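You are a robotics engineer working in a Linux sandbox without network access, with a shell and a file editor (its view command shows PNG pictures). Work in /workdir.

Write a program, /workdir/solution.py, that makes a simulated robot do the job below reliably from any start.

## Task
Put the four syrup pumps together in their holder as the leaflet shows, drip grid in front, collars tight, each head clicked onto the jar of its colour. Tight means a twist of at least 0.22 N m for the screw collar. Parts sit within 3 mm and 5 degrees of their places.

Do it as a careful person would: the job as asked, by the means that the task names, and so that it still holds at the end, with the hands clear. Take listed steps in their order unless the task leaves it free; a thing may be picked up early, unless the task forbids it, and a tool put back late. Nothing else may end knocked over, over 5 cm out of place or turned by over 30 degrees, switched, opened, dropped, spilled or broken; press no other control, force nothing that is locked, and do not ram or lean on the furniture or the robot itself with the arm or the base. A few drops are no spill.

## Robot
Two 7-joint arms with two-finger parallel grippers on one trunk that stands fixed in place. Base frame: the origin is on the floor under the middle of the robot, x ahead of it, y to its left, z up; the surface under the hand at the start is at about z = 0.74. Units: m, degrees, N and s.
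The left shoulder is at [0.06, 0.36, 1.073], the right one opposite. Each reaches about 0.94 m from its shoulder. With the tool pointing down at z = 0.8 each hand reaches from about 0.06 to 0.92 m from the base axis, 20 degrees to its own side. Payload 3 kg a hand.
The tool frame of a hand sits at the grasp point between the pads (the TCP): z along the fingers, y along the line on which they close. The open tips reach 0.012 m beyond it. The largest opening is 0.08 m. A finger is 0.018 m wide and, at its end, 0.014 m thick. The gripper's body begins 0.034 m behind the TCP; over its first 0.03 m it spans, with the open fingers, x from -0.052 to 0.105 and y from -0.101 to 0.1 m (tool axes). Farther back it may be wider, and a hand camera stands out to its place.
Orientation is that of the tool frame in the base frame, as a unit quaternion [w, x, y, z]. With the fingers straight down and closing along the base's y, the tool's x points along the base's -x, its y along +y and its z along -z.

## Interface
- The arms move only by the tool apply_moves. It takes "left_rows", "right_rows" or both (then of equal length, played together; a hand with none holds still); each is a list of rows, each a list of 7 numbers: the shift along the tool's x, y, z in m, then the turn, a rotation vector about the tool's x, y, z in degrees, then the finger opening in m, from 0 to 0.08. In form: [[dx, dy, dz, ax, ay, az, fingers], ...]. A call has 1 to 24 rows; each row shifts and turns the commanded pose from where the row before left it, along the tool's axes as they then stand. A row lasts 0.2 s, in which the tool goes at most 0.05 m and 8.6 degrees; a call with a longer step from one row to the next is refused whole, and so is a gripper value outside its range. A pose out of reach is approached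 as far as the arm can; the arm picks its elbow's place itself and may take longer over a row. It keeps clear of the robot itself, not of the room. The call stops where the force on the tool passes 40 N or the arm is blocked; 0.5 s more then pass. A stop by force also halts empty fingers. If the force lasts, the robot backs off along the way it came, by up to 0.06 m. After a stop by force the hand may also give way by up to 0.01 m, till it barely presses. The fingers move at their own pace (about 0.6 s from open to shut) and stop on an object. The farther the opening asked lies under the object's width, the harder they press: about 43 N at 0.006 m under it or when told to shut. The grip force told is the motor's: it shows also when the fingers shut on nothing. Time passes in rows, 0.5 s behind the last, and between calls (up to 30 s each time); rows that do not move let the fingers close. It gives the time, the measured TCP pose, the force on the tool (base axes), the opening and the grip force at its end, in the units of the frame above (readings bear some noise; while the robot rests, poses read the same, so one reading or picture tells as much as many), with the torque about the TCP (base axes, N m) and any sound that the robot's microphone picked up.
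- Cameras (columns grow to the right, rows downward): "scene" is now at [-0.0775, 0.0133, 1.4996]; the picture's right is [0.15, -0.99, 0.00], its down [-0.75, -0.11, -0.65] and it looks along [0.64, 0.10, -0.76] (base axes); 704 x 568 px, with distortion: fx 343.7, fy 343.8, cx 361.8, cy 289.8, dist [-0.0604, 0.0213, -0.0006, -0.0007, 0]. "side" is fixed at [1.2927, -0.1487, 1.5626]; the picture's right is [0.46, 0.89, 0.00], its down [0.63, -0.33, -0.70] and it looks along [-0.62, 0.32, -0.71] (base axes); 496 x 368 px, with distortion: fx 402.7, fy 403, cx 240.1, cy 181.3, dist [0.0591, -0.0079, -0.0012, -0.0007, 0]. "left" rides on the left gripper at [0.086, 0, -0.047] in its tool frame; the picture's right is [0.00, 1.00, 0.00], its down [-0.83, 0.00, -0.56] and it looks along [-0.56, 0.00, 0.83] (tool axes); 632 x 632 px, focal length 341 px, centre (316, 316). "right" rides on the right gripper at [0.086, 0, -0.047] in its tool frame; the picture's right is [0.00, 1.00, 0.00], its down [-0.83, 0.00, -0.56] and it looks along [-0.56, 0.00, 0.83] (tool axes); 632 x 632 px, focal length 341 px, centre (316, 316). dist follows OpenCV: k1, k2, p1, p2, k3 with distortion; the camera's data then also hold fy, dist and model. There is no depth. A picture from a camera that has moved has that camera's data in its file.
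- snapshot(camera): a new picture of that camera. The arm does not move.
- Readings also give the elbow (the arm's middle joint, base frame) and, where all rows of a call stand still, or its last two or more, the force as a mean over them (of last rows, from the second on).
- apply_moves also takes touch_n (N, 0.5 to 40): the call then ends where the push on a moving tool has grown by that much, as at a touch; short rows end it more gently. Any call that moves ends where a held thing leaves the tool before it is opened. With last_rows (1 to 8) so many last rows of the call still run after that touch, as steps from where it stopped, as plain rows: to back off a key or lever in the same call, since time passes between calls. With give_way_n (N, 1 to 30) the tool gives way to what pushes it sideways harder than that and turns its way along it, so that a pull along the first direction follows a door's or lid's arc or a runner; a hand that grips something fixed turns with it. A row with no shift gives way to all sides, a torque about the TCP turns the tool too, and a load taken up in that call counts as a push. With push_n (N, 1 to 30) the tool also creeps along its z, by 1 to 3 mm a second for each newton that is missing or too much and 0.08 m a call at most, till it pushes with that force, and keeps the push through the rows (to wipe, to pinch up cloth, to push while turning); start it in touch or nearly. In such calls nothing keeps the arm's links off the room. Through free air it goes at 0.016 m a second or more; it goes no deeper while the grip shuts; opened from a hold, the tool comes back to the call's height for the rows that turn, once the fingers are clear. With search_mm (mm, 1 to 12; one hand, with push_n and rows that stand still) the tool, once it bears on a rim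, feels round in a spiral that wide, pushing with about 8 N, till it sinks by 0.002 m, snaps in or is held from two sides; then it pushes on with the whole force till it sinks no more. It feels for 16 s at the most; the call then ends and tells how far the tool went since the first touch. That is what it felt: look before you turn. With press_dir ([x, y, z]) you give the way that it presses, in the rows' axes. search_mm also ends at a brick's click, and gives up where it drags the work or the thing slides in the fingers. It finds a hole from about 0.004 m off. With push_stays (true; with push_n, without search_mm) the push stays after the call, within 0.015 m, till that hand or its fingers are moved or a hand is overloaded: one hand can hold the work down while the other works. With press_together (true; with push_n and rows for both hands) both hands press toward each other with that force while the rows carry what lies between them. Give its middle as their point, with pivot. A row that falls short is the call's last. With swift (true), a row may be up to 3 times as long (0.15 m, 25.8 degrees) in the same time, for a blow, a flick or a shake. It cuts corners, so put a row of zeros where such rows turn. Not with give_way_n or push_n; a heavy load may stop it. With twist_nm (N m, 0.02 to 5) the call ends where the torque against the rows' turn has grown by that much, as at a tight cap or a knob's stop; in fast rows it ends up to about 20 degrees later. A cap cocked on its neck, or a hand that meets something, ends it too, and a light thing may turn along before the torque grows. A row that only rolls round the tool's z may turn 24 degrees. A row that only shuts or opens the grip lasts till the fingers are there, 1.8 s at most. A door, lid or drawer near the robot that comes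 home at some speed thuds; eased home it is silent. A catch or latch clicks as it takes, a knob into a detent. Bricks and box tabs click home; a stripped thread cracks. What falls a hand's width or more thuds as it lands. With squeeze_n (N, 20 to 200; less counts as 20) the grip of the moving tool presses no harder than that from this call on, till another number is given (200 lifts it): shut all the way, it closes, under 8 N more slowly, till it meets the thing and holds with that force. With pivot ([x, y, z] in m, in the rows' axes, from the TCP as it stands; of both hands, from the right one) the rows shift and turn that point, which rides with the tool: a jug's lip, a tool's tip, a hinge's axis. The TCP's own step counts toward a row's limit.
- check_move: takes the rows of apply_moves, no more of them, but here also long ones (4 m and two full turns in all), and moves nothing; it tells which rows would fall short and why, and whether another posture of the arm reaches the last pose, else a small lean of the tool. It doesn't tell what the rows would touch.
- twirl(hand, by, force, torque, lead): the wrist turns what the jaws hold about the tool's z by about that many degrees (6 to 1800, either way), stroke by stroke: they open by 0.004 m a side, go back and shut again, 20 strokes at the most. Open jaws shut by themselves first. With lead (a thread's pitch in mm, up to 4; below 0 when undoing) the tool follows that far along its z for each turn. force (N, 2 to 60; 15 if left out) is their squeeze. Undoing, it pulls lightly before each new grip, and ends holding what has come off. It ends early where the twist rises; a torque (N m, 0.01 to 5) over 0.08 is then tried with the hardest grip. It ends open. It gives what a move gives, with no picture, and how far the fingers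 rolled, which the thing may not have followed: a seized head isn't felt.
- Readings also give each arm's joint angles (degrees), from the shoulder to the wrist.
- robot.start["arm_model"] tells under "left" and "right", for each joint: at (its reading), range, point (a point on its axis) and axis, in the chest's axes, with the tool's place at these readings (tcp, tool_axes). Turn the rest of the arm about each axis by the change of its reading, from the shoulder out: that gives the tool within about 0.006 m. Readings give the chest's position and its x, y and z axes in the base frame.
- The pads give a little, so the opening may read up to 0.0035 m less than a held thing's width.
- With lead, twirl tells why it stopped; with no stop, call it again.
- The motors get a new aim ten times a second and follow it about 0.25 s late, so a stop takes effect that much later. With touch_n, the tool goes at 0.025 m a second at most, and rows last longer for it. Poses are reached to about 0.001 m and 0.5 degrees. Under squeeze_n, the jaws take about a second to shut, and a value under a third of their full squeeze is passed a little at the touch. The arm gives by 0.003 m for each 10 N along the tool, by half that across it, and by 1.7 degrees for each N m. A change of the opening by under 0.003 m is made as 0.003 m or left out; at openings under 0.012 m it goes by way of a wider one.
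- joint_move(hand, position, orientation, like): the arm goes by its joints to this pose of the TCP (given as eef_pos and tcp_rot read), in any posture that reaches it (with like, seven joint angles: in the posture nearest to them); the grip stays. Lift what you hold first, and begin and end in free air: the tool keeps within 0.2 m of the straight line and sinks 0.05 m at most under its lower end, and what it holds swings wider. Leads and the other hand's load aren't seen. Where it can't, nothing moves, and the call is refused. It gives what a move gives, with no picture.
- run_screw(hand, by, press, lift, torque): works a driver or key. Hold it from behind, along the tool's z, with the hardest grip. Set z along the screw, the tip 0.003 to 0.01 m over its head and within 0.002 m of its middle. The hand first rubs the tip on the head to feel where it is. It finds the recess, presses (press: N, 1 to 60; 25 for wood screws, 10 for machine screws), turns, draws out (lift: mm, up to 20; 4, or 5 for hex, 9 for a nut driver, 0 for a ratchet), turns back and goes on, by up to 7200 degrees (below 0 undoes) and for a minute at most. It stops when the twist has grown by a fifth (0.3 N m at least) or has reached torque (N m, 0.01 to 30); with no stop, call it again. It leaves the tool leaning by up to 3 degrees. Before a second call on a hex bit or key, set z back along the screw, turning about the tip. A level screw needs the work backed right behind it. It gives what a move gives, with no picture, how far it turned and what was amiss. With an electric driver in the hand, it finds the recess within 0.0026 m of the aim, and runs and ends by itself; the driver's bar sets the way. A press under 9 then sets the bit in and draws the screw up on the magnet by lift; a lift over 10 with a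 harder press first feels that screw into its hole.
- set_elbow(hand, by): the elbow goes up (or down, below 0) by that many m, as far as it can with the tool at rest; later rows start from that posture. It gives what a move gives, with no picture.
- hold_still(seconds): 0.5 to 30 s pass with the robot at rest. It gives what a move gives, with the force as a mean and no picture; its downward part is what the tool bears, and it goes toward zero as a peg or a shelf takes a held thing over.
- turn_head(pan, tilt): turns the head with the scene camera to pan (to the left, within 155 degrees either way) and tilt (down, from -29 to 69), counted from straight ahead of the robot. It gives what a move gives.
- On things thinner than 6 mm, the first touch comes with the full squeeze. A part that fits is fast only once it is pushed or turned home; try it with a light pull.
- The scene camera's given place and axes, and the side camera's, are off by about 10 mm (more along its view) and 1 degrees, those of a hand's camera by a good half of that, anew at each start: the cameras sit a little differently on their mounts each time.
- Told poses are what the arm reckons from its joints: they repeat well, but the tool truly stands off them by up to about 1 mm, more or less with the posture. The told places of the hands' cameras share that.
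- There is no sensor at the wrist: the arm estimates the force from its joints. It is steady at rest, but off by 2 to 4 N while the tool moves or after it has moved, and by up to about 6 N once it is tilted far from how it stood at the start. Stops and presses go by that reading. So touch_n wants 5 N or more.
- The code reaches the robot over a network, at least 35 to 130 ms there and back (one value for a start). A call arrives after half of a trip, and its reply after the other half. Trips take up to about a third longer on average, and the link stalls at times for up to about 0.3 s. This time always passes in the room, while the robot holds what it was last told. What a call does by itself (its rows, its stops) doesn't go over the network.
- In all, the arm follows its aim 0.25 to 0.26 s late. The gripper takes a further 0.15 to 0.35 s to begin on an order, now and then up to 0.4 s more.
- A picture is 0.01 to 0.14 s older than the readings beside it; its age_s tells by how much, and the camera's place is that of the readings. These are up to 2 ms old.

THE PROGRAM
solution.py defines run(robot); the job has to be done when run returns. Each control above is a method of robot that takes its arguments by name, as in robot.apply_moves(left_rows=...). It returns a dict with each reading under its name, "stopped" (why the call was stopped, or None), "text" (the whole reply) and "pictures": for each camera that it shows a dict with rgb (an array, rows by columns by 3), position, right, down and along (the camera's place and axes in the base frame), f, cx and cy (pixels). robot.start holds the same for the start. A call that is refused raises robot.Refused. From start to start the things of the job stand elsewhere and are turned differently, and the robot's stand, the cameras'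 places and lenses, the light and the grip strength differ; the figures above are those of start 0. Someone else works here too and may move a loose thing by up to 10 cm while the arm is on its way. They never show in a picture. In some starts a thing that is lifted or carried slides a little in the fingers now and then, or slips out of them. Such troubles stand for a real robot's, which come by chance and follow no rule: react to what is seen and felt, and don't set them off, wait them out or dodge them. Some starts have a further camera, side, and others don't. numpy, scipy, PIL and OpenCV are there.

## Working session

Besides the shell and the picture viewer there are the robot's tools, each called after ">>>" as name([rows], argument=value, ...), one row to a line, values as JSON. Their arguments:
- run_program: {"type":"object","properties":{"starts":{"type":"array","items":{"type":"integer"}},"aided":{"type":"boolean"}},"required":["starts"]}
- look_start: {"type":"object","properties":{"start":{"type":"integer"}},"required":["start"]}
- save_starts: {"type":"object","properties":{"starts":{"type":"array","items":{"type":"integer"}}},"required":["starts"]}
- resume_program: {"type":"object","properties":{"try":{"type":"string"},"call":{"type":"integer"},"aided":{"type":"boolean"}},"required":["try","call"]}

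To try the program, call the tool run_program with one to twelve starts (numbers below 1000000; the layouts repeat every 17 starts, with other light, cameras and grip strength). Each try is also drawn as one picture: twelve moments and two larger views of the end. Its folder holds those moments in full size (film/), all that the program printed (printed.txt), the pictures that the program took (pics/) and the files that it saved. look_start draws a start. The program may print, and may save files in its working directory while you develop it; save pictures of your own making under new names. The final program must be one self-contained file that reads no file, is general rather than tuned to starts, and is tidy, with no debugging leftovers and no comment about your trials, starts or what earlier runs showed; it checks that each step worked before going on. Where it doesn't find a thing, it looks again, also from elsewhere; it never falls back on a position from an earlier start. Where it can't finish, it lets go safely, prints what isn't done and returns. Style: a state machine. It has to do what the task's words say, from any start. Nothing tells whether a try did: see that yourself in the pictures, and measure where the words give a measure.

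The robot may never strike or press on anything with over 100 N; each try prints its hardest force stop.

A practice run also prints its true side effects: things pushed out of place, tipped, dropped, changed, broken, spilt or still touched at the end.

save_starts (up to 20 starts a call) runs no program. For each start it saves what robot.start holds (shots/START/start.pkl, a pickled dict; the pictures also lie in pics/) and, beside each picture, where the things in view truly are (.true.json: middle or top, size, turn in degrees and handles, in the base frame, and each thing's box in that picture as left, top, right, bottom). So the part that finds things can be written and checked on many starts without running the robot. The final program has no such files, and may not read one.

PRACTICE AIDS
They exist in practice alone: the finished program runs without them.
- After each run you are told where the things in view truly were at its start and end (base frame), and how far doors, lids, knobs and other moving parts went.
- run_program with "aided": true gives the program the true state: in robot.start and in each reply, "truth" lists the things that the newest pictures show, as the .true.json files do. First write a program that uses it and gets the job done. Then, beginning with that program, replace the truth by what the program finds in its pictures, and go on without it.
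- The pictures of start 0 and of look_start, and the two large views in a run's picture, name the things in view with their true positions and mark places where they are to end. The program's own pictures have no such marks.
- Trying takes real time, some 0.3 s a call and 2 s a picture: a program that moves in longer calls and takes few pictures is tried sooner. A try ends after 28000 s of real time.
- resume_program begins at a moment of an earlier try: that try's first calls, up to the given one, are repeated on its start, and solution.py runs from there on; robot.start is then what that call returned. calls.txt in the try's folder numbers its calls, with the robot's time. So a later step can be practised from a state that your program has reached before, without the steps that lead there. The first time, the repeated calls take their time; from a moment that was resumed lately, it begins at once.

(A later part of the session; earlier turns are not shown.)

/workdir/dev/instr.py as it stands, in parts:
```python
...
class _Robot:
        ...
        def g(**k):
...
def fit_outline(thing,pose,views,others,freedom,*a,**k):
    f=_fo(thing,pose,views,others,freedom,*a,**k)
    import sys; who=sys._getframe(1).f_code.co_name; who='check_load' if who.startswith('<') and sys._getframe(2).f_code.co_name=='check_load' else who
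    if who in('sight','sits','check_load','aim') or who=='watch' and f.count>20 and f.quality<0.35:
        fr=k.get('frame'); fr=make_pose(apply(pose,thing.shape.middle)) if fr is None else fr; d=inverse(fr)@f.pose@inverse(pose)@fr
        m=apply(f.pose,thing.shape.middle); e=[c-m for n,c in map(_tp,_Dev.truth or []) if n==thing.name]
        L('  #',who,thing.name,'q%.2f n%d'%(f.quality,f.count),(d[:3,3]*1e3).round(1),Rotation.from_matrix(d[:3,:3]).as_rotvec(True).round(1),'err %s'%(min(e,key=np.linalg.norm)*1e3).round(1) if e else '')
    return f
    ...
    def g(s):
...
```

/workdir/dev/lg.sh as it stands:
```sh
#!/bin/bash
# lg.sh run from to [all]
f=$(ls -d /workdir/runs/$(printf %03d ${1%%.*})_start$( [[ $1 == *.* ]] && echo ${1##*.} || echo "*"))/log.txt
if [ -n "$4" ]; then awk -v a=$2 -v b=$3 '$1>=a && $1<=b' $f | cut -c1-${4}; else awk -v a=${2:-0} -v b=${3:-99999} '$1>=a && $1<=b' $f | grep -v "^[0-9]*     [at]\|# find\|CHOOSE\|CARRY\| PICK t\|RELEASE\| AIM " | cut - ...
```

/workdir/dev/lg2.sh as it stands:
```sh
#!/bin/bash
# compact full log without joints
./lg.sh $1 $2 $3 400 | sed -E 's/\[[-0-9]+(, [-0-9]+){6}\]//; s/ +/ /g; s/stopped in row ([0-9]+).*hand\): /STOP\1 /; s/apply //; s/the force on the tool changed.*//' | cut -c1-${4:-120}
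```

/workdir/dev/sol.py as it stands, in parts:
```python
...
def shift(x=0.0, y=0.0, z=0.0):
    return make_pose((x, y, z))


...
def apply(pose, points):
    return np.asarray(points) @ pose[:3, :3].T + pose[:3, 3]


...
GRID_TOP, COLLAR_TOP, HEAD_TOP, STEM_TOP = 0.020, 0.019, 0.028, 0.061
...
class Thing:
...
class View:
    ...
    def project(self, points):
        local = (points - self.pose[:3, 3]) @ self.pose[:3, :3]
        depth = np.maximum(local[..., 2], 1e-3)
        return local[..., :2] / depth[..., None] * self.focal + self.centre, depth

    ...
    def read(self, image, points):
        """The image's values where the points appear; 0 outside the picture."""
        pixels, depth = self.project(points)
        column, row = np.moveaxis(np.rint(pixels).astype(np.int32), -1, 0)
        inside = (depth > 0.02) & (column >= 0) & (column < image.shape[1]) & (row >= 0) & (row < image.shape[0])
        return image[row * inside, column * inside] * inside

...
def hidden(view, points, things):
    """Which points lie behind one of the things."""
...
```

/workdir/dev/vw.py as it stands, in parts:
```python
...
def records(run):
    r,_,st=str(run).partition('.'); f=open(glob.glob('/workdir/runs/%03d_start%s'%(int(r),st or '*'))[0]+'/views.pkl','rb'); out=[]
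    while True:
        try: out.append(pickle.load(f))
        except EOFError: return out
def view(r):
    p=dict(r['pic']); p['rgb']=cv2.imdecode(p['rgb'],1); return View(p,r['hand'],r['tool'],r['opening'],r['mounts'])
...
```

```bash
cd /workdir/dev; cat instr.py | head -120; cat mk.py
```

```text
# ================= development instrumentation
import pickle as _pk, time as _tm, base64 as _b64, zlib as _zl
np.set_printoptions(precision=4, suppress=True, linewidth=200)
MAXS=5; MAXT=2400
class _Dev: surveys=0; t0=_tm.time(); calls=0; log=open('log.txt','w'); views=[]; state=''; states={}; truth={}
def L(*a): print(_Dev.calls,*a,file=_Dev.log,flush=True)
class _Robot:
    def __init__(s,r): s._r=r; s.start=r.start; s.Refused=r.Refused
    def __getattr__(s,n):
        f=getattr(s._r,n)
        def g(**k):
            r=f(**k); _Dev.calls+=1
            if n=='snapshot':
                p=dict(r['pictures'][k['camera']]); p['rgb']=cv2.imencode('.jpg',p['rgb'],[cv2.IMWRITE_JPEG_QUALITY,97,cv2.IMWRITE_JPEG_SAMPLING_FACTOR,cv2.IMWRITE_JPEG_SAMPLING_FACTOR_444])[1]
                j=_Dev.job; h=k['camera']
                _pk.dump(dict(call=_Dev.calls,state=_Dev.state,hand=h,pic=p,tool=j.rig.pose(h),opening=j.rig.opening(h),truth=r.get('truth'),mounts=dict(j.rig.mounts),
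                   things=[(t.name,t.pose) for t in j.things],thing=j.things.index(j.move.thing) if j.move else None,grasp=j.move.grasp.pose if j.move and j.move.grasp else None),_Dev.vf); _Dev.vf.flush()
                _Dev.truth=r.get('truth')
            elif n not in('hold_still','check_move'):
                hs=[h for h in HANDS if h+'_rows' in k or k.get('hand')==h]
                if len(hs)==1:
                    h=hs[0]; heard=[l[:70] for l in r['text'].split('\n') if l.startswith(('heard','fingers rolled','note','short')) or 'stopped' in l and 'None' not in l]
                    L('   ',n[:5],h[0],len(k.get(h+'_rows',[])),'T%s'%k.get('touch_n','') if 'touch_n' in k else '',r[h+'_eef_pos'],r[h+'_force'],r[h+'_opening'],[round(a) for a in r[h+'_joint angles']],*heard)
            return r
        return g
def _tp(t):
    n=t['name']; c=np.array(t['centre']); yaw=t['yaw']; COL={'straw':'red','pinea':'yellow','mint ':'green','grape':'purple'}
    if 'jar' in n: return COL[n[:5]]+' jar',c
    if 'head' in n: return n.split()[0]+' head',c
    return next((k for k in ('collar','grid','body') if k in n),n),c
_fo=fit_outline
def fit_outline(thing,pose,views,others,freedom,*a,**k):
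    f=_fo(thing,pose,views,others,freedom,*a,**k)
    import sys; who=sys._getframe(1).f_code.co_name; who='check_load' if who.startswith('<') and sys._getframe(2).f_code.co_name=='check_load' else who
    if who in('sight','sits','check_load','aim') or who=='watch' and f.count>20 and f.quality<0.35:
        fr=k.get('frame'); fr=make_pose(apply(pose,thing.shape.middle)) if fr is None else fr; d=inverse(fr)@f.pose@inverse(pose)@fr
        m=apply(f.pose,thing.shape.middle); e=[c-m for n,c in map(_tp,_Dev.truth or []) if n==thing.name]
        L('  #',who,thing.name,'q%.2f n%d'%(f.quality,f.count),(d[:3,3]*1e3).round(1),Rotation.from_matrix(d[:3,:3]).as_rotvec(True).round(1),'err %s'%(min(e,key=np.linalg.norm)*1e3).round(1) if e else '')
    return f
_find=find
def find(volume,name,*a):
    r=_find(volume,name,*a); L('  # find',name,[(round(f.quality,2),*f.pose[:3,3].round(3).tolist(),round(lean(f.pose))) for f in r]); return r
def _wrap(name):
    f=getattr(Job,name)
    def g(s):
        _Dev.state=name; m=s.move; t0=_tm.process_time()
        d={k:v for k,v in s.__dict__.items() if k!='rig' and not callable(v)}; d['rig']=(s.rig.mounts,s.rig.commanded,s.rig.fingers)
        _Dev.states[_Dev.calls,name]=_pk.dumps(_plain(d)); _pk.dump(_Dev.states,open('states.pkl','wb'))
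        L(name.upper(),'t%.0f'%s.rig.readings['time'],*([m.hand,m.thing.name] if m and name!='choose' else []))
        try: r=f(s)
        except Trouble as e: L('!!! TROUBLE',e); raise
        if name=='choose' and s.move:
            m=s.move; t=m.poses[0]; L('  plan',r.name,m.hand,m.thing.name,t[:3,3].round(3),'lean%.0f c%.1f'%(180-lean(t),m.cost),*([(m.grasp.pose[:3,3]*1e3).round(),'skew%.0f'%angle(m.grasp.swing,np.eye(4)),s.placing.seat,'c%.1f'%s.placing.cost] if s.placing else []),'cpu%.0f'%(_tm.process_time()-t0))
        _Dev.surveys+=name=='survey'
        if _Dev.surveys>=MAXS and name=='survey' or _tm.time()-_Dev.t0>MAXT or STOP and STOP(s,name,r): print('dev stop'); return State.END
        return r
    setattr(Job,name,g)
def _plain(o,memo=None):
    memo={} if memo is None else memo
    if id(o) in memo: return memo[id(o)]
    if isinstance(o,(Thing,Move,Grasp,Arm)):
        r=memo[id(o)]={'__c':type(o).__name__}; r.update({k:_plain(v,memo) for k,v in o.__dict__.items()}); return r
    if isinstance(o,dict): return {'__d':[(_plain(k,memo),_plain(v,memo)) for k,v in o.items()]}
    if isinstance(o,set): return {'__s':[_plain(v,memo) for v in o]}
    if isinstance(o,(list,tuple)): return type(o)(_plain(v,memo) for v in o)
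    return o
def _unplain(o,memo):
    if isinstance(o,dict):
        if id(o) in memo: return memo[id(o)]
        if '__c' in o:
            r=memo[id(o)]=object.__new__(globals()[o['__c']]); r.__dict__.update({k:_unplain(v,memo) for k,v in o.items() if k!='__c'}); return r
        if '__s' in o: return {_unplain(v,memo) for v in o['__s']}
        return {_unplain(k,memo):_unplain(v,memo) for k,v in o['__d']}
    if isinstance(o,(list,tuple)): return type(o)(_unplain(v,memo) for v in o)
    return o
for _s in State:
    if _s is not State.END: _wrap(_s.name.lower())
STOP=None; RESUME=None; HOOK=None
def run(robot):
    robot=_Robot(robot); _Dev.vf=open('views.pkl','wb'); t0=_tm.time()
    if RESUME:
        _Dev.calls,first,blob=RESUME; j=_Dev.job=object.__new__(Job); d=_unplain(_pk.loads(_zl.decompress(_b64.b64decode(blob))),{})
        if 'left_eef_pos' not in robot.start: robot.start=robot._r.hold_still(seconds=0.5); _Dev.calls+=1
        mounts,cmd,fing=d.pop('rig'); j.__dict__.update(d); j.rig=Rig(robot); j.rig.mounts,j.rig.commanded,j.rig.fingers=mounts,cmd,fing
        sv=j.survey
        def once(): del j.survey; return State[first.upper()]
        j.survey=once
    else: j=_Dev.job=Job(robot)
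    if HOOK: HOOK(j)
    try: j.run()
    except Exception:
        import traceback; L(traceback.format_exc()); print('CRASH',traceback.format_exc()[-250:])
    print('calls',_Dev.calls,'t %.0f real %.0f cpu %.0f'%(j.rig.readings['time'],_tm.time()-t0,_tm.process_time()))
# mk.py [clean] | [run call state] [extra.py]
import sys,glob,pickle,base64,zlib
src=''.join(open(f).read() for f in sorted(glob.glob('/workdir/src/?_*.py'))); a=sys.argv[1:]
if a[:1]!=['clean']:
    src+=open('/workdir/dev/instr.py').read()
    if a and a[0][0].isdigit():
        r,_,st=a[0].partition('.'); d=glob.glob('/workdir/runs/%03d_start%s'%(int(r),st or '*'))[0]; S=pickle.load(open(d+'/states.pkl','rb'))
        src+='RESUME=(%d,%r,%r)\n'%(int(a[1]),a[2],base64.b64encode(zlib.compress(S[int(a[1]),a[2]])).decode()); a=a[3:]; print(d)
    for f in a: src+=open(f).read() if f.endswith('.py') else f+'\n'
open('/workdir/solution.py','w').write(src); compile(src,'s','exec')
```

```bash
cd /workdir/dev; for s in 32 25 18; do echo == $s; n=$(grep -m1 "FIT.*grid" ../runs/032_start$s/log.txt | cut -d' ' -f1); ./lg2.sh 32.$s $((n-12)) $((n+14)) 140 | grep -v "check_load" | head -32; done
```

```text
== 32
133 # sight grid q0.68 n85 [0.2 0.8 0. ] [ 0. 0. -0.1] err [ 0.3 -1.7 0. ]
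134 l 8 T8 [0.8012, 0.0049, 0.7656] [-2.1, -4.0, 1.7] 0.0639 
135 l 1 [0.8013, 0.0049, 0.7655] [-1.8, -3.3, 1.2] 0.0501 
136 l 5 [0.7993, 0.0047, 0.7948] [-2.0, 0.1, -5.0] 0.0501 
138 CARRY t244 left grid
139 l 3 [0.7992, 0.0047, 0.8194] [-2.2, -1.2, -3.3] 0.0501 
140 l 7 [0.6339, 0.0014, 0.8187] [-0.8, -2.7, -0.9] 0.0501 
141 l 2 [0.6346, -0.0009, 0.8141] [-1.7, -2.6, 0.3] 0.0501 
141 AIM t249 left grid
142 l 2 [0.6347, -0.0009, 0.8141] [-1.7, -2.6, 0.4] 0.0501 
144 FIT t251 left grid
145 l 4 [0.6319, 0.0078, 0.8147] [-1.2, -2.6, -0.7] 0.0501 
146 l 13 T18 [0.6344, 0.0051, 0.7872] [-2.1, -1.1, -0.5] 0.0498 
147 l 23 T7 [0.6342, -0.0182, 0.7884] [-2.6, 0.4, -2.8] 0.0498 
148 l 5 [0.6339, -0.0179, 0.8136] [-1.0, -1.1, -2.2] 0.0498 
148 AIM t262 left grid
149 l 4 [0.6346, -0.0001, 0.8137] [-2.9, -4.1, -0.4] 0.0498 
151 FIT t265 left grid
152 l 4 [0.631, 0.0082, 0.8141] [-2.2, -0.9, -3.2] 0.0498 
153 l 13 T18 [0.6339, 0.0056, 0.7873] [-1.4, -2.2, -1.3] 0.0498 
154 l 23 T7 [0.6337, -0.0171, 0.7886] [-3.3, -0.8, -1.7] 0.0498 
155 l 5 [0.6332, -0.0169, 0.8136] [-3.5, -1.1, -3.3] 0.0498 
155 AIM t277 left grid
156 l 4 [0.6342, 0.0009, 0.8136] [-2.1, -2.5, -2.4] 0.0498 
158 FIT t279 left grid
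== 25
120 # sight grid q0.93 n80 [0.1 0. 0. ] [0. 0. 0.] err [-0.2 -1.4 0. ]
121 r 8 T8 [0.5381, 0.0494, 0.7662] [-1.2, 0.4, 1.9] 0.064 
122 r 1 [0.5381, 0.0495, 0.7662] [-1.4, 0.3, 2.0] 0.0494 
123 r 5 [0.5378, 0.0491, 0.7963] [-1.2, 0.6, 0.0] 0.0494 
125 CARRY t215 right grid
126 r 3 [0.5375, 0.0488, 0.8215] [-2.1, 0.1, 0.6] 0.0494 
127 r 8 [0.715, 0.0508, 0.8207] [-1.9, -1.1, 0.7] 0.0494 
128 r 2 [0.7148, 0.0509, 0.8145] [-1.3, 0.0, 0.6] 0.0494 
128 AIM t219 right grid
129 r 2 [0.7149, 0.0509, 0.8149] [-1.3, 0.0, 0.6] 0.0494 
131 FIT t221 right grid
132 r 4 [0.7178, 0.0588, 0.8153] [-1.4, 0.2, 0.5] 0.0494 
133 r 13 T18 [0.7142, 0.0561, 0.7886] [0.9, 0.2, 2.2] 0.0494 
134 r 22 T7 [0.7151, 0.0346, 0.7876] [-2.1, 0.2, 0.0] 0.0494 
135 r 5 [0.7146, 0.0348, 0.8142] [-0.1, -1.0, 0.5] 0.0494 
135 AIM t233 right grid
136 r 4 [0.7146, 0.0505, 0.8131] [-2.0, 0.7, 1.3] 0.0494 
138 # watch body q0.31 n71 [0. 0. 0.] [0. 0. 0.] err [ 0.2 0.5 -1.2]
138 FIT t235 right grid
139 r 4 [0.7182, 0.0582, 0.8158] [-1.0, 0.7, 1.6] 0.0494 
140 r 13 T18 [0.7155, 0.0562, 0.7888] [-0.9, -0.2, -0.3] 0.0494 
141 r 22 T7 [0.7151, 0.0337, 0.7877] [-0.8, -0.5, 0.8] 0.0494 
142 r 5 [0.715, 0.0335, 0.8147] [-1.9, 0.7, -0.9] 0.0494 
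142 AIM t246 right grid
143 r 4 [0.7151, 0.05, 0.8137] [-2.1, 0.7, 0.0] 0.0494 
145 # watch body q0.30 n72 [0. 0. 0.] [0. 0. 0.] err [ 0.2 0.5 -1.2]
145 FIT t249 right grid
== 18
128 # sight grid q0.81 n93 [ 0.4 0.5 -0. ] [ 0. 0. -0.4] err [-0.4 -0.7 0. ]
129 l 8 T8 [0.8034, 0.0713, 0.7665] [-2.1, 1.5, 0.0] 0.064 
130 l 1 [0.8032, 0.0713, 0.7666] [0.6, 0.7, 0.6] 0.0496 
131 l 5 [0.8035, 0.0719, 0.7961] [-0.2, 2.0, -1.9] 0.0496 
133 CARRY t259 left grid
134 l 3 [0.8036, 0.0711, 0.8206] [-0.4, 1.4, -3.0] 0.0496 
135 l 8 [0.6338, 0.0294, 0.8202] [1.0, 0.6, -0.5] 0.0496 
136 l 2 [0.635, 0.0306, 0.8155] [-1.3, 1.4, 0.0] 0.0496 
136 AIM t264 left grid
137 l 2 [0.6346, 0.0303, 0.8157] [-0.6, 1.6, -0.7] 0.0496 
139 FIT t266 left grid
140 l 4 [0.6321, 0.0383, 0.8153] [1.2, 0.0, -1.5] 0.0496 
141 l 13 T18 [0.6346, 0.0369, 0.7892] [0.0, 2.3, 0.0] 0.0496 
142 l 22 T7 [0.6345, 0.0276, 0.7878] [-1.8, 1.5, -0.5] 0.0496 STOP14 
142 RELEASE t274 left grid
143 l 1 [0.6347, 0.0274, 0.7887] [-1.2, 0.3, 0.4] 0.0736 
144 l 12 [0.6344, 0.0279, 0.8895] [1.1, -0.3, -1.7] 0.0736 
146 # sits grid q0.62 n81 [3.6 0.3 1.5] [ 0.7 -0.4 -0.1] err [-3.1 0.4 2.5]
146 CHOOSE t279
146 plan SETTLE left grid [0.634 0. 0.776] lean0 c0.0 cpu0
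146 SETTLE t279 left grid
147 l 13 [0.6352, 0.0016, 0.89] [1.9, 1.5, -1.3] 0.0396 
148 set_e l 0 [0.6345, 0.0007, 0.8902] [0.7, 0.7, 1.8] 0.0396 
149 l 24 T8 [0.6348, 0.0005, 0.7963] [-1.9, 0.7, 0.3] 0.0396 
150 l 1 T8 [0.6349, 0.0006, 0.7924] [-1.9, 2.7, 0.1] 0.0396 
151 l 20 T6 [0.6348, 0.0011, 0.7814] [-0.1, 0.5, 2.4] 0.0396 STOP15 
152 l 19 [0.634, 0.0009, 0.7785] [1.4, 2.1, 0.4] 0.0396 
153 l 3 [0.6337, 0.0009, 0.7862] [1.1, 0.7, -1.3] 0.0396 
```

```bash
cd /workdir/dev; cat > q1.py <<'E'
from vw import *
for run,cs in (('32.32',(133,138,144,151,158,165)),('32.25',(120,125,131,138,145)),('32.18',(128,133,139,146))):
    R={r['call']:r for r in records(run)}
    for c in cs:
        if c not in R: continue
        r=R[c]; g=[t for t in r['truth'] if 'grid' in t['name']]
        K=dict(r['things'])
        print(run,c,r['state'],r['tool'][:3,3].round(4),[{k:v for k,v in t.items() if k in('centre','yaw','tilt','size','foot_top_z')} for t in g], None if r['grasp'] is None else r['grasp'][:3,3].round(4), K['holder'][:3,3].round(4))
E
python q1.py | cut -c1-330
```

```text
32.32 133 pick [0.7991 0.0044 0.7944] [{'centre': [0.802, 0.003, 0.75], 'size': [0.33, 0.05, 0.02], 'yaw': -91.0, 'tilt': 0, 'foot_top_z': [0.74, 0.76]}] [0.     0.     0.0249] [ 0.7053 -0.      0.74  ]
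32.32 138 pick [0.7991 0.0045 0.7945] [{'centre': [0.8, 0.002, 0.779], 'size': [0.33, 0.05, 0.02], 'yaw': -91.0, 'tilt': 0, 'foot_top_z': [0.769, 0.789]}] [0.     0.     0.0249] [ 0.7053 -0.      0.74  ]
32.32 144 aim [ 0.6346 -0.0009  0.8141] [{'centre': [0.635, -0.004, 0.799], 'size': [0.33, 0.05, 0.02], 'yaw': -90.0, 'tilt': 0, 'foot_top_z': [0.789, 0.809]}] [0.     0.     0.0249] [ 0.7053 -0.      0.74  ]
32.32 151 aim [ 6.346e-01 -2.000e-04  8.137e-01] [{'centre': [0.635, -0.003, 0.799], 'size': [0.33, 0.05, 0.02], 'yaw': -90.0, 'tilt': 4, 'foot_top_z': [0.778, 0.82]}] [0.     0.     0.0249] [ 0.7053 -0.      0.74  ]
32.32 158 aim [ 6.342e-01 -1.000e-04  8.138e-01] [{'centre': [0.635, -0.003, 0.799], 'size': [0.33, 0.05, 0.02], 'yaw': -90.0, 'tilt': 3, 'foot_top_z': [0.779, 0.819]}] [0.     0.     0.0249] [ 0.7053 -0.      0.74  ]
32.32 165 release [ 0.6315 -0.0018  0.8897] [{'centre': [0.634, 0.0, 0.754], 'size': [0.33, 0.05, 0.02], 'yaw': -90.0, 'tilt': 0, 'foot_top_z': [0.744, 0.764]}] [0.     0.     0.0249] [ 0.7053 -0.      0.74  ]
32.25 120 pick [0.5394 0.0483 0.7977] [{'centre': [0.538, 0.048, 0.75], 'size': [0.33, 0.05, 0.02], 'yaw': 95.0, 'tilt': 0, 'foot_top_z': [0.74, 0.76]}] [0.     0.     0.0264] [0.6441 0.05   0.74  ]
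32.25 125 pick [0.5377 0.0492 0.7961] [{'centre': [0.537, 0.048, 0.78], 'size': [0.33, 0.05, 0.02], 'yaw': 95.0, 'tilt': 0, 'foot_top_z': [0.77, 0.79]}] [0.     0.     0.0264] [0.6441 0.05   0.74  ]
32.25 131 aim [0.7149 0.0509 0.8148] [{'centre': [0.714, 0.049, 0.798], 'size': [0.33, 0.05, 0.02], 'yaw': 90.0, 'tilt': 0, 'foot_top_z': [0.788, 0.809]}] [0.     0.     0.0264] [0.6441 0.05   0.74  ]
32.25 138 aim [0.7147 0.0504 0.8139] [{'centre': [0.714, 0.048, 0.798], 'size': [0.33, 0.05, 0.02], 'yaw': 90.0, 'tilt': 4, 'foot_top_z': [0.776, 0.819]}] [0.     0.     0.0264] [0.6441 0.05   0.74  ]
32.25 145 aim [0.7153 0.05   0.8142] [{'centre': [0.715, 0.048, 0.798], 'size': [0.33, 0.05, 0.02], 'yaw': 90.0, 'tilt': 4, 'foot_top_z': [0.776, 0.82]}] [0.     0.     0.0264] [0.6441 0.05   0.74  ]
32.18 128 pick [0.8046 0.0713 0.7963] [{'centre': [0.801, 0.041, 0.75], 'size': [0.33, 0.05, 0.02], 'yaw': -95.0, 'tilt': 0, 'foot_top_z': [0.74, 0.76]}] [-0.     -0.03    0.0264] [7.055e-01 4.000e-04 7.400e-01]
32.18 133 pick [0.8037 0.0721 0.7962] [{'centre': [0.801, 0.041, 0.78], 'size': [0.33, 0.05, 0.02], 'yaw': -95.0, 'tilt': 0, 'foot_top_z': [0.769, 0.79]}] [-0.     -0.03    0.0264] [7.055e-01 4.000e-04 7.400e-01]
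32.18 139 aim [0.6346 0.0303 0.8156] [{'centre': [0.635, 0.0, 0.799], 'size': [0.33, 0.05, 0.02], 'yaw': -90.0, 'tilt': 0, 'foot_top_z': [0.789, 0.81]}] [-0.     -0.03    0.0264] [7.055e-01 4.000e-04 7.400e-01]
32.18 146 release [0.6344 0.0278 0.8893] [{'centre': [0.635, 0.001, 0.758], 'size': [0.33, 0.05, 0.02], 'yaw': -90.0, 'tilt': 1, 'foot_top_z': [0.744, 0.772]}] [-0.     -0.03    0.0264] [7.055e-01 4.000e-04 7.400e-01]
```

```bash
cd /workdir/dev; ./lg2.sh 32.25 145 260 150 | grep -v "check_load\|watch\|# find [^g]" | awk 'NR>8' | head -100 | cut -c1-130
```

```text
153 r 4 [0.7194, 0.0591, 0.8157] [-0.9, -0.7, 1.5] 0.0494 
154 r 13 T18 [0.7161, 0.0561, 0.7894] [-1.8, 0.1, 0.6] 0.0494 
155 r 22 T7 [0.7163, 0.0346, 0.7874] [-2.1, 0.7, 0.7] 0.0494 
156 r 5 [0.7161, 0.0351, 0.8157] [-2.3, 0.6, 0.4] 0.0494 
156 AIM t274 right grid
157 r 4 [0.7152, 0.05, 0.8154] [-1.7, 0.7, 0.8] 0.0494 
159 FIT t276 right grid
160 r 4 [0.7162, 0.0588, 0.8159] [-2.7, 0.2, -1.2] 0.0494 
161 r 13 T18 [0.7136, 0.0555, 0.7885] [0.6, -0.4, -1.7] 0.0494 
162 r 22 T7 [0.7138, 0.0336, 0.7883] [0.5, -1.2, 0.8] 0.0494 
163 r 5 [0.7136, 0.0335, 0.8149] [-1.8, -0.4, 0.8] 0.0494 
163 AIM t288 right grid
164 r 4 [0.7151, 0.0494, 0.8151] [-1.0, -0.6, -0.7] 0.0494 
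166 FIT t290 right grid
167 r 4 [0.719, 0.0578, 0.8147] [-1.9, 0.6, -1.3] 0.0494 
168 r 13 T18 [0.7159, 0.0542, 0.7879] [-2.0, 1.2, -0.2] 0.0494 
169 r 22 T7 [0.7162, 0.0326, 0.7871] [-2.6, 0.9, 0.6] 0.0494 
170 r 5 [0.7157, 0.0325, 0.8153] [-1.8, -0.1, 0.0] 0.0494 
170 AIM t302 right grid
171 r 4 [0.7147, 0.0508, 0.8157] [-1.8, 0.3, 0.5] 0.0494 
173 FIT t304 right grid
174 r 4 [0.7172, 0.0594, 0.8156] [-1.1, -0.1, 0.0] 0.0494 
175 r 13 T18 [0.7144, 0.0566, 0.7892] [-1.0, -0.1, -0.3] 0.0494 
176 r 22 T7 [0.7152, 0.0346, 0.7882] [-1.1, -0.2, -2.1] 0.0494 
177 r 5 [0.7152, 0.0341, 0.8139] [-1.8, 0.1, 1.0] 0.0494 
177 AIM t315 right grid
178 r 4 [0.7154, 0.0503, 0.8159] [-1.5, 0.4, -1.2] 0.0494 
180 FIT t318 right grid
181 r 4 [0.7176, 0.0571, 0.8159] [-1.6, -0.6, 0.1] 0.0494 
182 r 13 T18 [0.7141, 0.0548, 0.7891] [-0.9, 0.1, -0.4] 0.0494 
183 r 22 T7 [0.714, 0.0331, 0.7882] [-0.7, -1.3, 1.0] 0.0494 
184 r 5 [0.7136, 0.0331, 0.8149] [-0.7, -0.9, 0.2] 0.0494 
184 !!! TROUBLE the grid does not go home
184 RECOVER t329 right grid
185 r 5 [0.7131, 0.0331, 0.8438] [-1.2, -0.1, -0.1] 0.0494 
186 r 8 [0.5402, 0.0592, 0.8159] [-0.2, 0.0, 0.7] 0.0491 
187 r 3 [0.5395, 0.0592, 0.79] [-1.5, 0.8, 2.1] 0.0491 
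188 r 14 T6 [0.5407, 0.0605, 0.7707] [-1.4, 0.5, 2.7] 0.0491 STOP14 
189 r 1 [0.5407, 0.0605, 0.7706] [-1.1, 0.7, 2.5] 0.0641 
190 r 14 [0.5405, 0.0613, 0.8899] [-0.5, -0.2, 0.6] 0.0641 
190 SURVEY t342
191 r 17 [0.5786, -0.559, 1.1329] [-3.0, -0.3, 2.0] 0.0641 
228 # find grid [(0.84, 0.539, 0.059, 0.74, 0)]
228 @ []
228 CHOOSE t382
228 plan PICK left grid [0.539 0.059 0.766] lean10 c0.5 [ 0. 0. 26.] skew0 tray c1.6 cpu2
228 PICK t382 left grid
229 r 8 [0.5806, -0.5607, 1.1287] [-0.8, 0.3, 2.3] 0.08 
230 l 8 [0.578, 0.56, 1.1303] [0.7, -1.9, 1.1] 0.08 
231 joint l 0 [0.5783, 0.5605, 1.1304] [0.9, -1.2, 0.9] 0.08 
232 l 14 [0.5388, 0.0579, 0.8893] [1.4, 0.6, 0.5] 0.064 
233 set_e l 0 [0.539, 0.0582, 0.8894] [1.6, -0.1, 0.5] 0.064 
235 # sight grid q0.94 n85 [1. 1.2 0. ] [ 0. 0. -0.1] err [-0.2 -0.9 0. ]
236 l 24 T8 [0.5413, 0.0593, 0.7967] [0.9, -1.1, 3.1] 0.064 
238 # sight grid q0.67 n85 [-0.8 -0.1 0. ] [ 0. 0. -0.6] err [ 0.6 -0.8 0. ]
239 l 8 T8 [0.5402, 0.0598, 0.7665] [1.4, -1.5, 0.9] 0.064 
240 l 1 [0.5401, 0.0595, 0.7665] [1.2, -2.1, 1.0] 0.0495 
241 l 5 [0.5396, 0.0596, 0.7965] [1.3, -1.9, -1.3] 0.0494 
243 CARRY t415 left grid
244 l 3 [0.5404, 0.0587, 0.8217] [0.9, -1.1, -1.8] 0.0494 
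245 l 8 [0.7158, 0.05, 0.8211] [1.1, -0.6, -0.2] 0.0494 
246 l 2 [0.7156, 0.05, 0.8155] [1.2, -1.2, 1.2] 0.0494 
246 AIM t419 left grid
247 l 2 [0.7157, 0.05, 0.8157] [1.2, -1.2, 1.2] 0.0494 
249 FIT t421 left grid
250 l 4 [0.7184, 0.0575, 0.8157] [0.2, -1.6, 0.3] 0.0494 
251 l 13 T18 [0.7159, 0.0552, 0.7892] [0.8, -0.4, 1.3] 0.0494 
252 l 22 T7 [0.7158, 0.0337, 0.788] [0.9, -0.1, 1.7] 0.0494 
253 l 5 [0.7165, 0.0331, 0.8139] [0.5, -2.1, -1.2] 0.0494 
253 AIM t433 left grid
254 l 4 [0.7155, 0.0496, 0.816] [0.1, -1.9, 0.2] 0.0494 
256 FIT t435 left grid
257 l 4 [0.7178, 0.0577, 0.8169] [1.8, -1.0, -0.2] 0.0494 
258 l 13 T18 [0.7155, 0.056, 0.7899] [0.3, -0.2, -0.1] 0.0494 
259 l 22 T7 [0.7149, 0.0333, 0.7883] [0.7, -0.5, 0.5] 0.0494 
260 l 5 [0.7146, 0.0328, 0.8153] [1.4, -0.9, -2.0] 0.0494 
260 AIM t446 left grid
```

```bash
cd /workdir/dev; for s in 18 25 32 23 22 20; do echo == $s; grep -n "DROPPED\|@ \[(\|find collar" ../runs/032_start$s/log.txt | cut -d: -f2- | cut -c1-230 | head -14; done
```

```text
== 18
37   # find collar [(0.95, 0.603, -0.239, 0.74, 0), (0.91, 0.604, -0.369, 0.74, 0), (0.9, 0.681, -0.436, 0.74, 0), (0.85, 0.64, -0.456, 0.74, 0)]
173 DROPPED red jar [0.7581 0.2122 0.9713]
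214   @ [('red jar', [0.818, 0.203, 0.768], 90)]
409 DROPPED body [ 0.603  -0.2268  0.9501]
641 DROPPED collar [ 0.6373 -0.2017  0.9644]
681   # find collar [(0.87, 0.609, -0.242, 0.74, 0)]
681   @ [('collar', [0.608, -0.242, 0.749], 180)]
788   # find collar [(0.81, 0.5, -0.14, 0.74, 0)]
788   @ [('collar', [0.5, -0.14, 0.749], 180)]
891   # find collar [(0.87, 0.5, -0.04, 0.74, 0)]
996   # find collar [(0.87, 0.501, -0.039, 0.74, 0)]
1048   # find collar [(0.84, 0.513, 0.026, 0.74, 0)]
1048   @ [('collar', [0.512, 0.026, 0.749], 180)]
1157   # find collar [(0.87, 0.501, 0.041, 0.74, 0)]
== 25
37   # find collar [(0.87, 0.758, 0.26, 0.74, 0), (0.87, 0.664, 0.474, 0.74, 0), (0.86, 0.729, 0.356, 0.74, 0), (0.85, 0.848, 0.266, 0.74, 0)]
403 DROPPED yellow jar [ 0.5931 -0.1571  0.8955]
564 DROPPED body [0.6739 0.3077 0.9597]
901 DROPPED collar [0.6959 0.2862 0.9455]
941   # find collar [(0.83, 0.708, 0.289, 0.74, 0)]
961 DROPPED collar [0.6931 0.217  0.9657]
1001   # find collar [(0.74, 0.832, 0.136, 0.74, 0)]
1159   # find collar [(0.86, 0.523, 0.1, 0.74, 0)]
1274   # find collar [(0.88, 0.519, 0.1, 0.74, 0)]
1379   # find collar [(0.88, 0.515, 0.099, 0.74, 0)]
1491   # find collar [(0.86, 0.519, 0.099, 0.74, 0)]
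1601   # find collar [(0.87, 0.518, 0.1, 0.74, 0)]
1712   # find collar [(0.88, 0.519, 0.1, 0.74, 0)]
== 32
37   # find collar [(0.94, 0.566, -0.238, 0.74, 0), (0.93, 0.537, -0.316, 0.74, 0), (0.91, 0.751, -0.467, 0.74, 0), (0.88, 0.614, -0.477, 0.74, 0)]
188 DROPPED red jar [0.7286 0.1646 0.9454]
228   @ [('red jar', [0.833, 0.183, 0.768], 90)]
341   @ [('red jar', [0.833, 0.183, 0.768], 90), ('green jar', [0.706, -0.029, 0.801], 44)]
495   @ [('red jar', [0.833, 0.183, 0.768], 90), ('green jar', [0.519, 0.059, 0.792], 180)]
559   @ [('green jar', [0.519, 0.059, 0.792], 180)]
686 DROPPED body [ 0.4802 -0.2173  0.893 ]
849 DROPPED collar [ 0.6679 -0.0924  0.9504]
890   # find collar [(0.93, 0.487, 0.078, 0.74, 0)]
939 DROPPED collar [ 0.7179 -0.2545  0.9379]
979   # find collar [(0.72, 0.766, -0.329, 0.838, 1)]
979   @ [('collar', [0.766, -0.329, 0.847], 180)]
1088   # find collar [(0.8, 0.502, -0.141, 0.74, 0)]
1194   # find collar [(0.83, 0.499, -0.04, 0.74, 0)]
== 23
37   # find collar [(0.98, 0.655, -0.377, 0.74, 0), (0.93, 0.543, -0.346, 0.74, 0), (0.92, 0.473, -0.171, 0.74, 0), (0.89, 0.553, -0.133, 0.74, 0)]
368   @ [('grid', [0.76, 0.1, 0.75], 180)]
431   @ [('grid', [0.761, 0.1, 0.75], 180)]
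484 DROPPED yellow jar [0.6665 0.2598 0.8942]
760 DROPPED body [0.5317 0.1365 0.9754]
800   @ [('grid', [0.585, 0.1, 0.754], 180)]
949 DROPPED collar [ 0.5805 -0.1093  0.9633]
989   # find collar [(0.95, 0.535, -0.133, 0.74, 0)]
989   @ [('grid', [0.585, 0.1, 0.754], 180)]
1043 DROPPED collar [ 0.5684 -0.0527  0.9476]
1083   # find collar [(0.87, 0.437, -0.054, 0.74, 0)]
1083   @ [('grid', [0.585, 0.1, 0.754], 180), ('collar', [0.438, -0.053, 0.749], 180)]
1189   # find collar [(0.86, 0.46, 0.059, 0.74, 0)]
1300   # find collar [(0.86, 0.46, 0.061, 0.74, 0)]
== 22
37   # find collar [(0.97, 0.65, -0.308, 0.74, 0), (0.92, 0.517, -0.228, 0.74, 0), (0.92, 0.582, -0.077, 0.74, 0), (0.88, 0.454, -0.121, 0.74, 0)]
228 DROPPED red jar [0.7112 0.3653 0.9456]
268   @ [('red jar', [0.754, 0.451, 0.768], 90)]
408 DROPPED body [ 0.548  -0.2609  0.9254]
569 DROPPED collar [ 0.5007 -0.0878  0.9427]
609   # find collar [(0.88, 0.487, -0.144, 0.74, 0)]
658 DROPPED collar [0.6097 0.0027 0.9499]
698   # find collar []
735   # find collar []
772   # find collar []
885   # find collar []
922   # find collar []
959   # find collar []
959   @ [('collar', [0.129, -0.113, 0.055], 180)]
== 20
37   # find collar [(0.96, 0.529, -0.257, 0.74, 0), (0.93, 0.507, -0.184, 0.74, 0), (0.93, 0.579, -0.391, 0.74, 0), (0.84, 0.766, -0.374, 0.74, 0)]
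182 DROPPED yellow jar [0.6724 0.1517 0.8952]
222   @ [('yellow jar', [0.646, 0.059, 0.8], 90)]
274   @ [('yellow jar', [0.646, 0.059, 0.8], 90)]
346   @ [('yellow jar', [0.655, 0.078, 0.798], 53)]
518   @ [('yellow jar', [0.665, 0.348, 0.792], 180)]
617 DROPPED body [ 0.6051 -0.0582  0.9875]
```

```bash
cd /workdir/dev; cat > q2.py <<'E'
from vw import *
def crops(run,a,b,p,n=6,half=0.04):
    R=[r for r in records(run) if a<=r['call']<=b]; out=[]
    mo=[r for r in records(run) if r['mounts']][0]['mounts']
    for r in R:
        r['mounts']=mo; v=view(r); px,d=v.project(np.array([p])); 
        if v.read(v.free,np.array([p]))[0]:
            h=half/d[0]*v.focal; im=cv2.imdecode(r['pic']['rgb'],1); M=np.array([[100/h,0,100-px[0,0]*100/h],[0,100/h,100-px[0,1]*100/h]])
            out.append((d[0],cv2.warpAffine(im,M,(200,200),flags=cv2.INTER_CUBIC)))
    out.sort(key=lambda e:e[0]); k=np.linspace(0,max(0,len(out)*0.7-1),n).astype(int); return np.hstack([out[i][1] for i in k])
if __name__=='__main__':
    rows=[crops('32.18',645,700,(0.608,-0.242,0.75)),crops('32.18',0,37,(0.603,-0.239,0.75)),crops('32.23',1046,1100,(0.438,-0.053,0.75)),crops('32.32',942,995,(0.766,-0.329,0.847)),crops('32.25',1120,1175,(0.523,0.1,0.75))]
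    from PIL import Image; Image.fromarray(np.vstack(rows)).save('/tmp/a.png')
E
python q2.py
```

```text
(no output)
```

View /tmp/a.png

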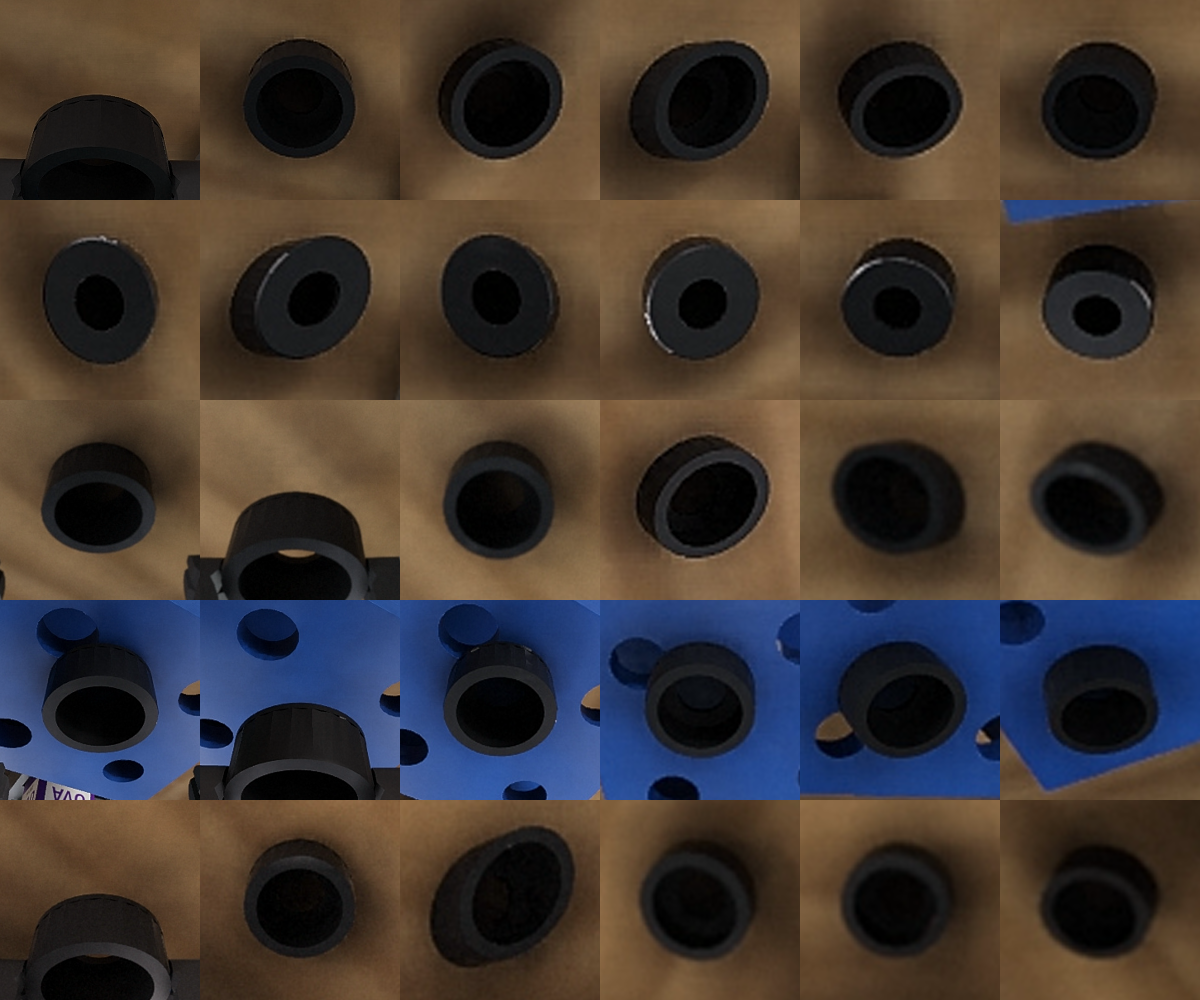

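```bash
cd /workdir/dev; cat > q3.py <<'E'
from vw import *
ring=np.array([(math.cos(a),math.sin(a),0) for a in np.radians(range(0,360,15))])
out={0:[],180:[]}
for run in ('32.18','32.25','32.32','32.23','32.22','28.12','28.13','28.14'):
    R=records(run); mo=[r for r in R if r['mounts']][0]['mounts']
    for r in R:
        if not r['truth']: continue
        cs=[t for t in r['truth'] if 'collar' in t['name'] and t['tilt'] in(0,1,2,178,179,180)]
        if not cs: continue
        r['mounts']=mo; v=None
        K=[Thing(n,p) for n,p in r['things'] if p is not None]
        for t in cs:
            c=np.array(t['centre'])
            if c[2]<0.7: continue
            v=v or view(r)
            if not v.read(v.free,c[None])[0]: continue
            O=[k for k in K if not(k.kind=='collar' and np.linalg.norm(k.middle-c)<0.03) and k is not (K[r['thing']] if 0 else None)]
            pose=shift(*c)@shift(z=-0.0095)
            f=fit_outline(Thing('collar'),pose,[v],O,(0.002,0.002,0,0,0,0),(0.003,0.002))
            if f.quality<0.4: continue
            pose=f.pose; rings=[apply(pose,rr*ring+COLLAR_TOP*Z) for rr in(0.0135,0.0195)]
            ok=np.all([(v.read(v.free,g)>0)&~hidden(v,g,O) for g in rings],0)
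            if ok.sum()<6: continue
            grey=v.rgb.mean(2); a,b=[v.read(grey,g[ok])+2 for g in rings]
            e=v.pose[:3,3]-c; d=np.linalg.norm(e)
            out[0 if t['tilt']<90 else 180].append((np.log(np.median(a/b)),d,e[2]/d,c[2],ok.sum(),int(run.split('.')[1]),r['call']))
for k,o in out.items():
    o=np.array(o)
    for lo,hi in((0,.12),(.12,.25),(.25,.4),(.4,.55),(.55,2)):
        for nm,m in(('table',o[:,3]<0.76),('up',o[:,3]>=0.76)):
            s=o[(o[:,1]>=lo)&(o[:,1]<hi)&m]
            if len(s): print(k,nm,lo,hi,len(s),np.percentile(s[:,0],[0,2,10,50,90,98,100]).round(2))
o=np.array(out[0]); print(o[(o[:,0]<-0.3)&(o[:,1]<0.4)].round(2)[:12])
E
python q3.py
```

```text
0 table 0 0.12 19 [-0.17 -0.12 -0.04  0.    0.07  0.08  0.09]
0 up 0 0.12 45 [-0.75 -0.65 -0.35 -0.04  0.05  0.16  0.2 ]
0 table 0.12 0.25 144 [-0.16 -0.08 -0.04  0.    0.03  0.06  0.08]
0 up 0.12 0.25 240 [-0.27 -0.2  -0.15 -0.1  -0.04  0.05  1.69]
0 table 0.25 0.4 484 [-0.15 -0.06 -0.02  0.01  0.03  0.05  0.1 ]
0 up 0.25 0.4 166 [-0.34 -0.23 -0.18 -0.1  -0.06 -0.    1.  ]
0 table 0.4 0.55 1370 [-0.32 -0.13 -0.04  0.01  0.04  0.07  0.14]
0 up 0.4 0.55 132 [-0.32 -0.2  -0.14 -0.07 -0.02  0.    0.13]
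0 table 0.55 2 565 [-0.77 -0.22 -0.06  0.04  0.11  0.22  0.69]
0 up 0.55 2 39 [-0.15 -0.14 -0.1  -0.02  0.04  0.05  0.06]
180 table 0 0.12 8 [-2.25 -2.23 -2.14 -1.09 -0.87 -0.84 -0.83]
180 up 0 0.12 220 [-2.98 -2.88 -2.75 -1.63 -0.87 -0.47 -0.38]
180 table 0.12 0.25 21 [-2.78 -2.76 -2.4  -1.5  -1.24 -1.07 -0.97]
180 up 0.12 0.25 1 [-2.04 -2.04 -2.04 -2.04 -2.04 -2.04 -2.04]
180 table 0.25 0.4 7 [-2.01 -2.01 -1.99 -1.55 -1.06 -1.06 -1.06]
180 up 0.25 0.4 4 [-1.83 -1.8  -1.67 -1.27 -1.18 -1.16 -1.16]
180 table 0.4 0.55 115 [-3.11 -2.84 -2.52 -1.81 -1.23 -1.14 -0.88]
180 up 0.4 0.55 3 [-1.42 -1.41 -1.4  -1.36 -1.3  -1.29 -1.29]
180 table 0.55 2 64 [-2.95 -2.86 -2.64 -2.41 -1.51 -1.38 -1.3 ]
180 up 0.55 2 2 [-1.25 -1.24 -1.18 -0.91 -0.63 -0.58 -0.57]
[[-3.20e-01  1.00e-01  5.50e-01  9.20e-01  1.90e+01  2.20e+01  8.30e+02]
 [-6.40e-01  1.00e-01  5.80e-01  9.20e-01  1.70e+01  1.20e+01  3.39e+02]
 [-3.90e-01  1.00e-01  5.80e-01  7.80e-01  1.70e+01  1.20e+01  3.67e+02]
 [-3.60e-01  1.00e-01  5.90e-01  9.20e-01  1.80e+01  1.20e+01  3.72e+02]
 [-7.50e-01  1.00e-01  3.10e-01  7.80e-01  1.60e+01  1.20e+01  4.33e+02]
 [-6.10e-01  1.00e-01  3.00e-01  9.20e-01  1.70e+01  1.20e+01  4.39e+02]
 [-3.40e-01  2.90e-01  9.20e-01  8.40e-01  1.20e+01  1.20e+01  5.97e+02]]
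```

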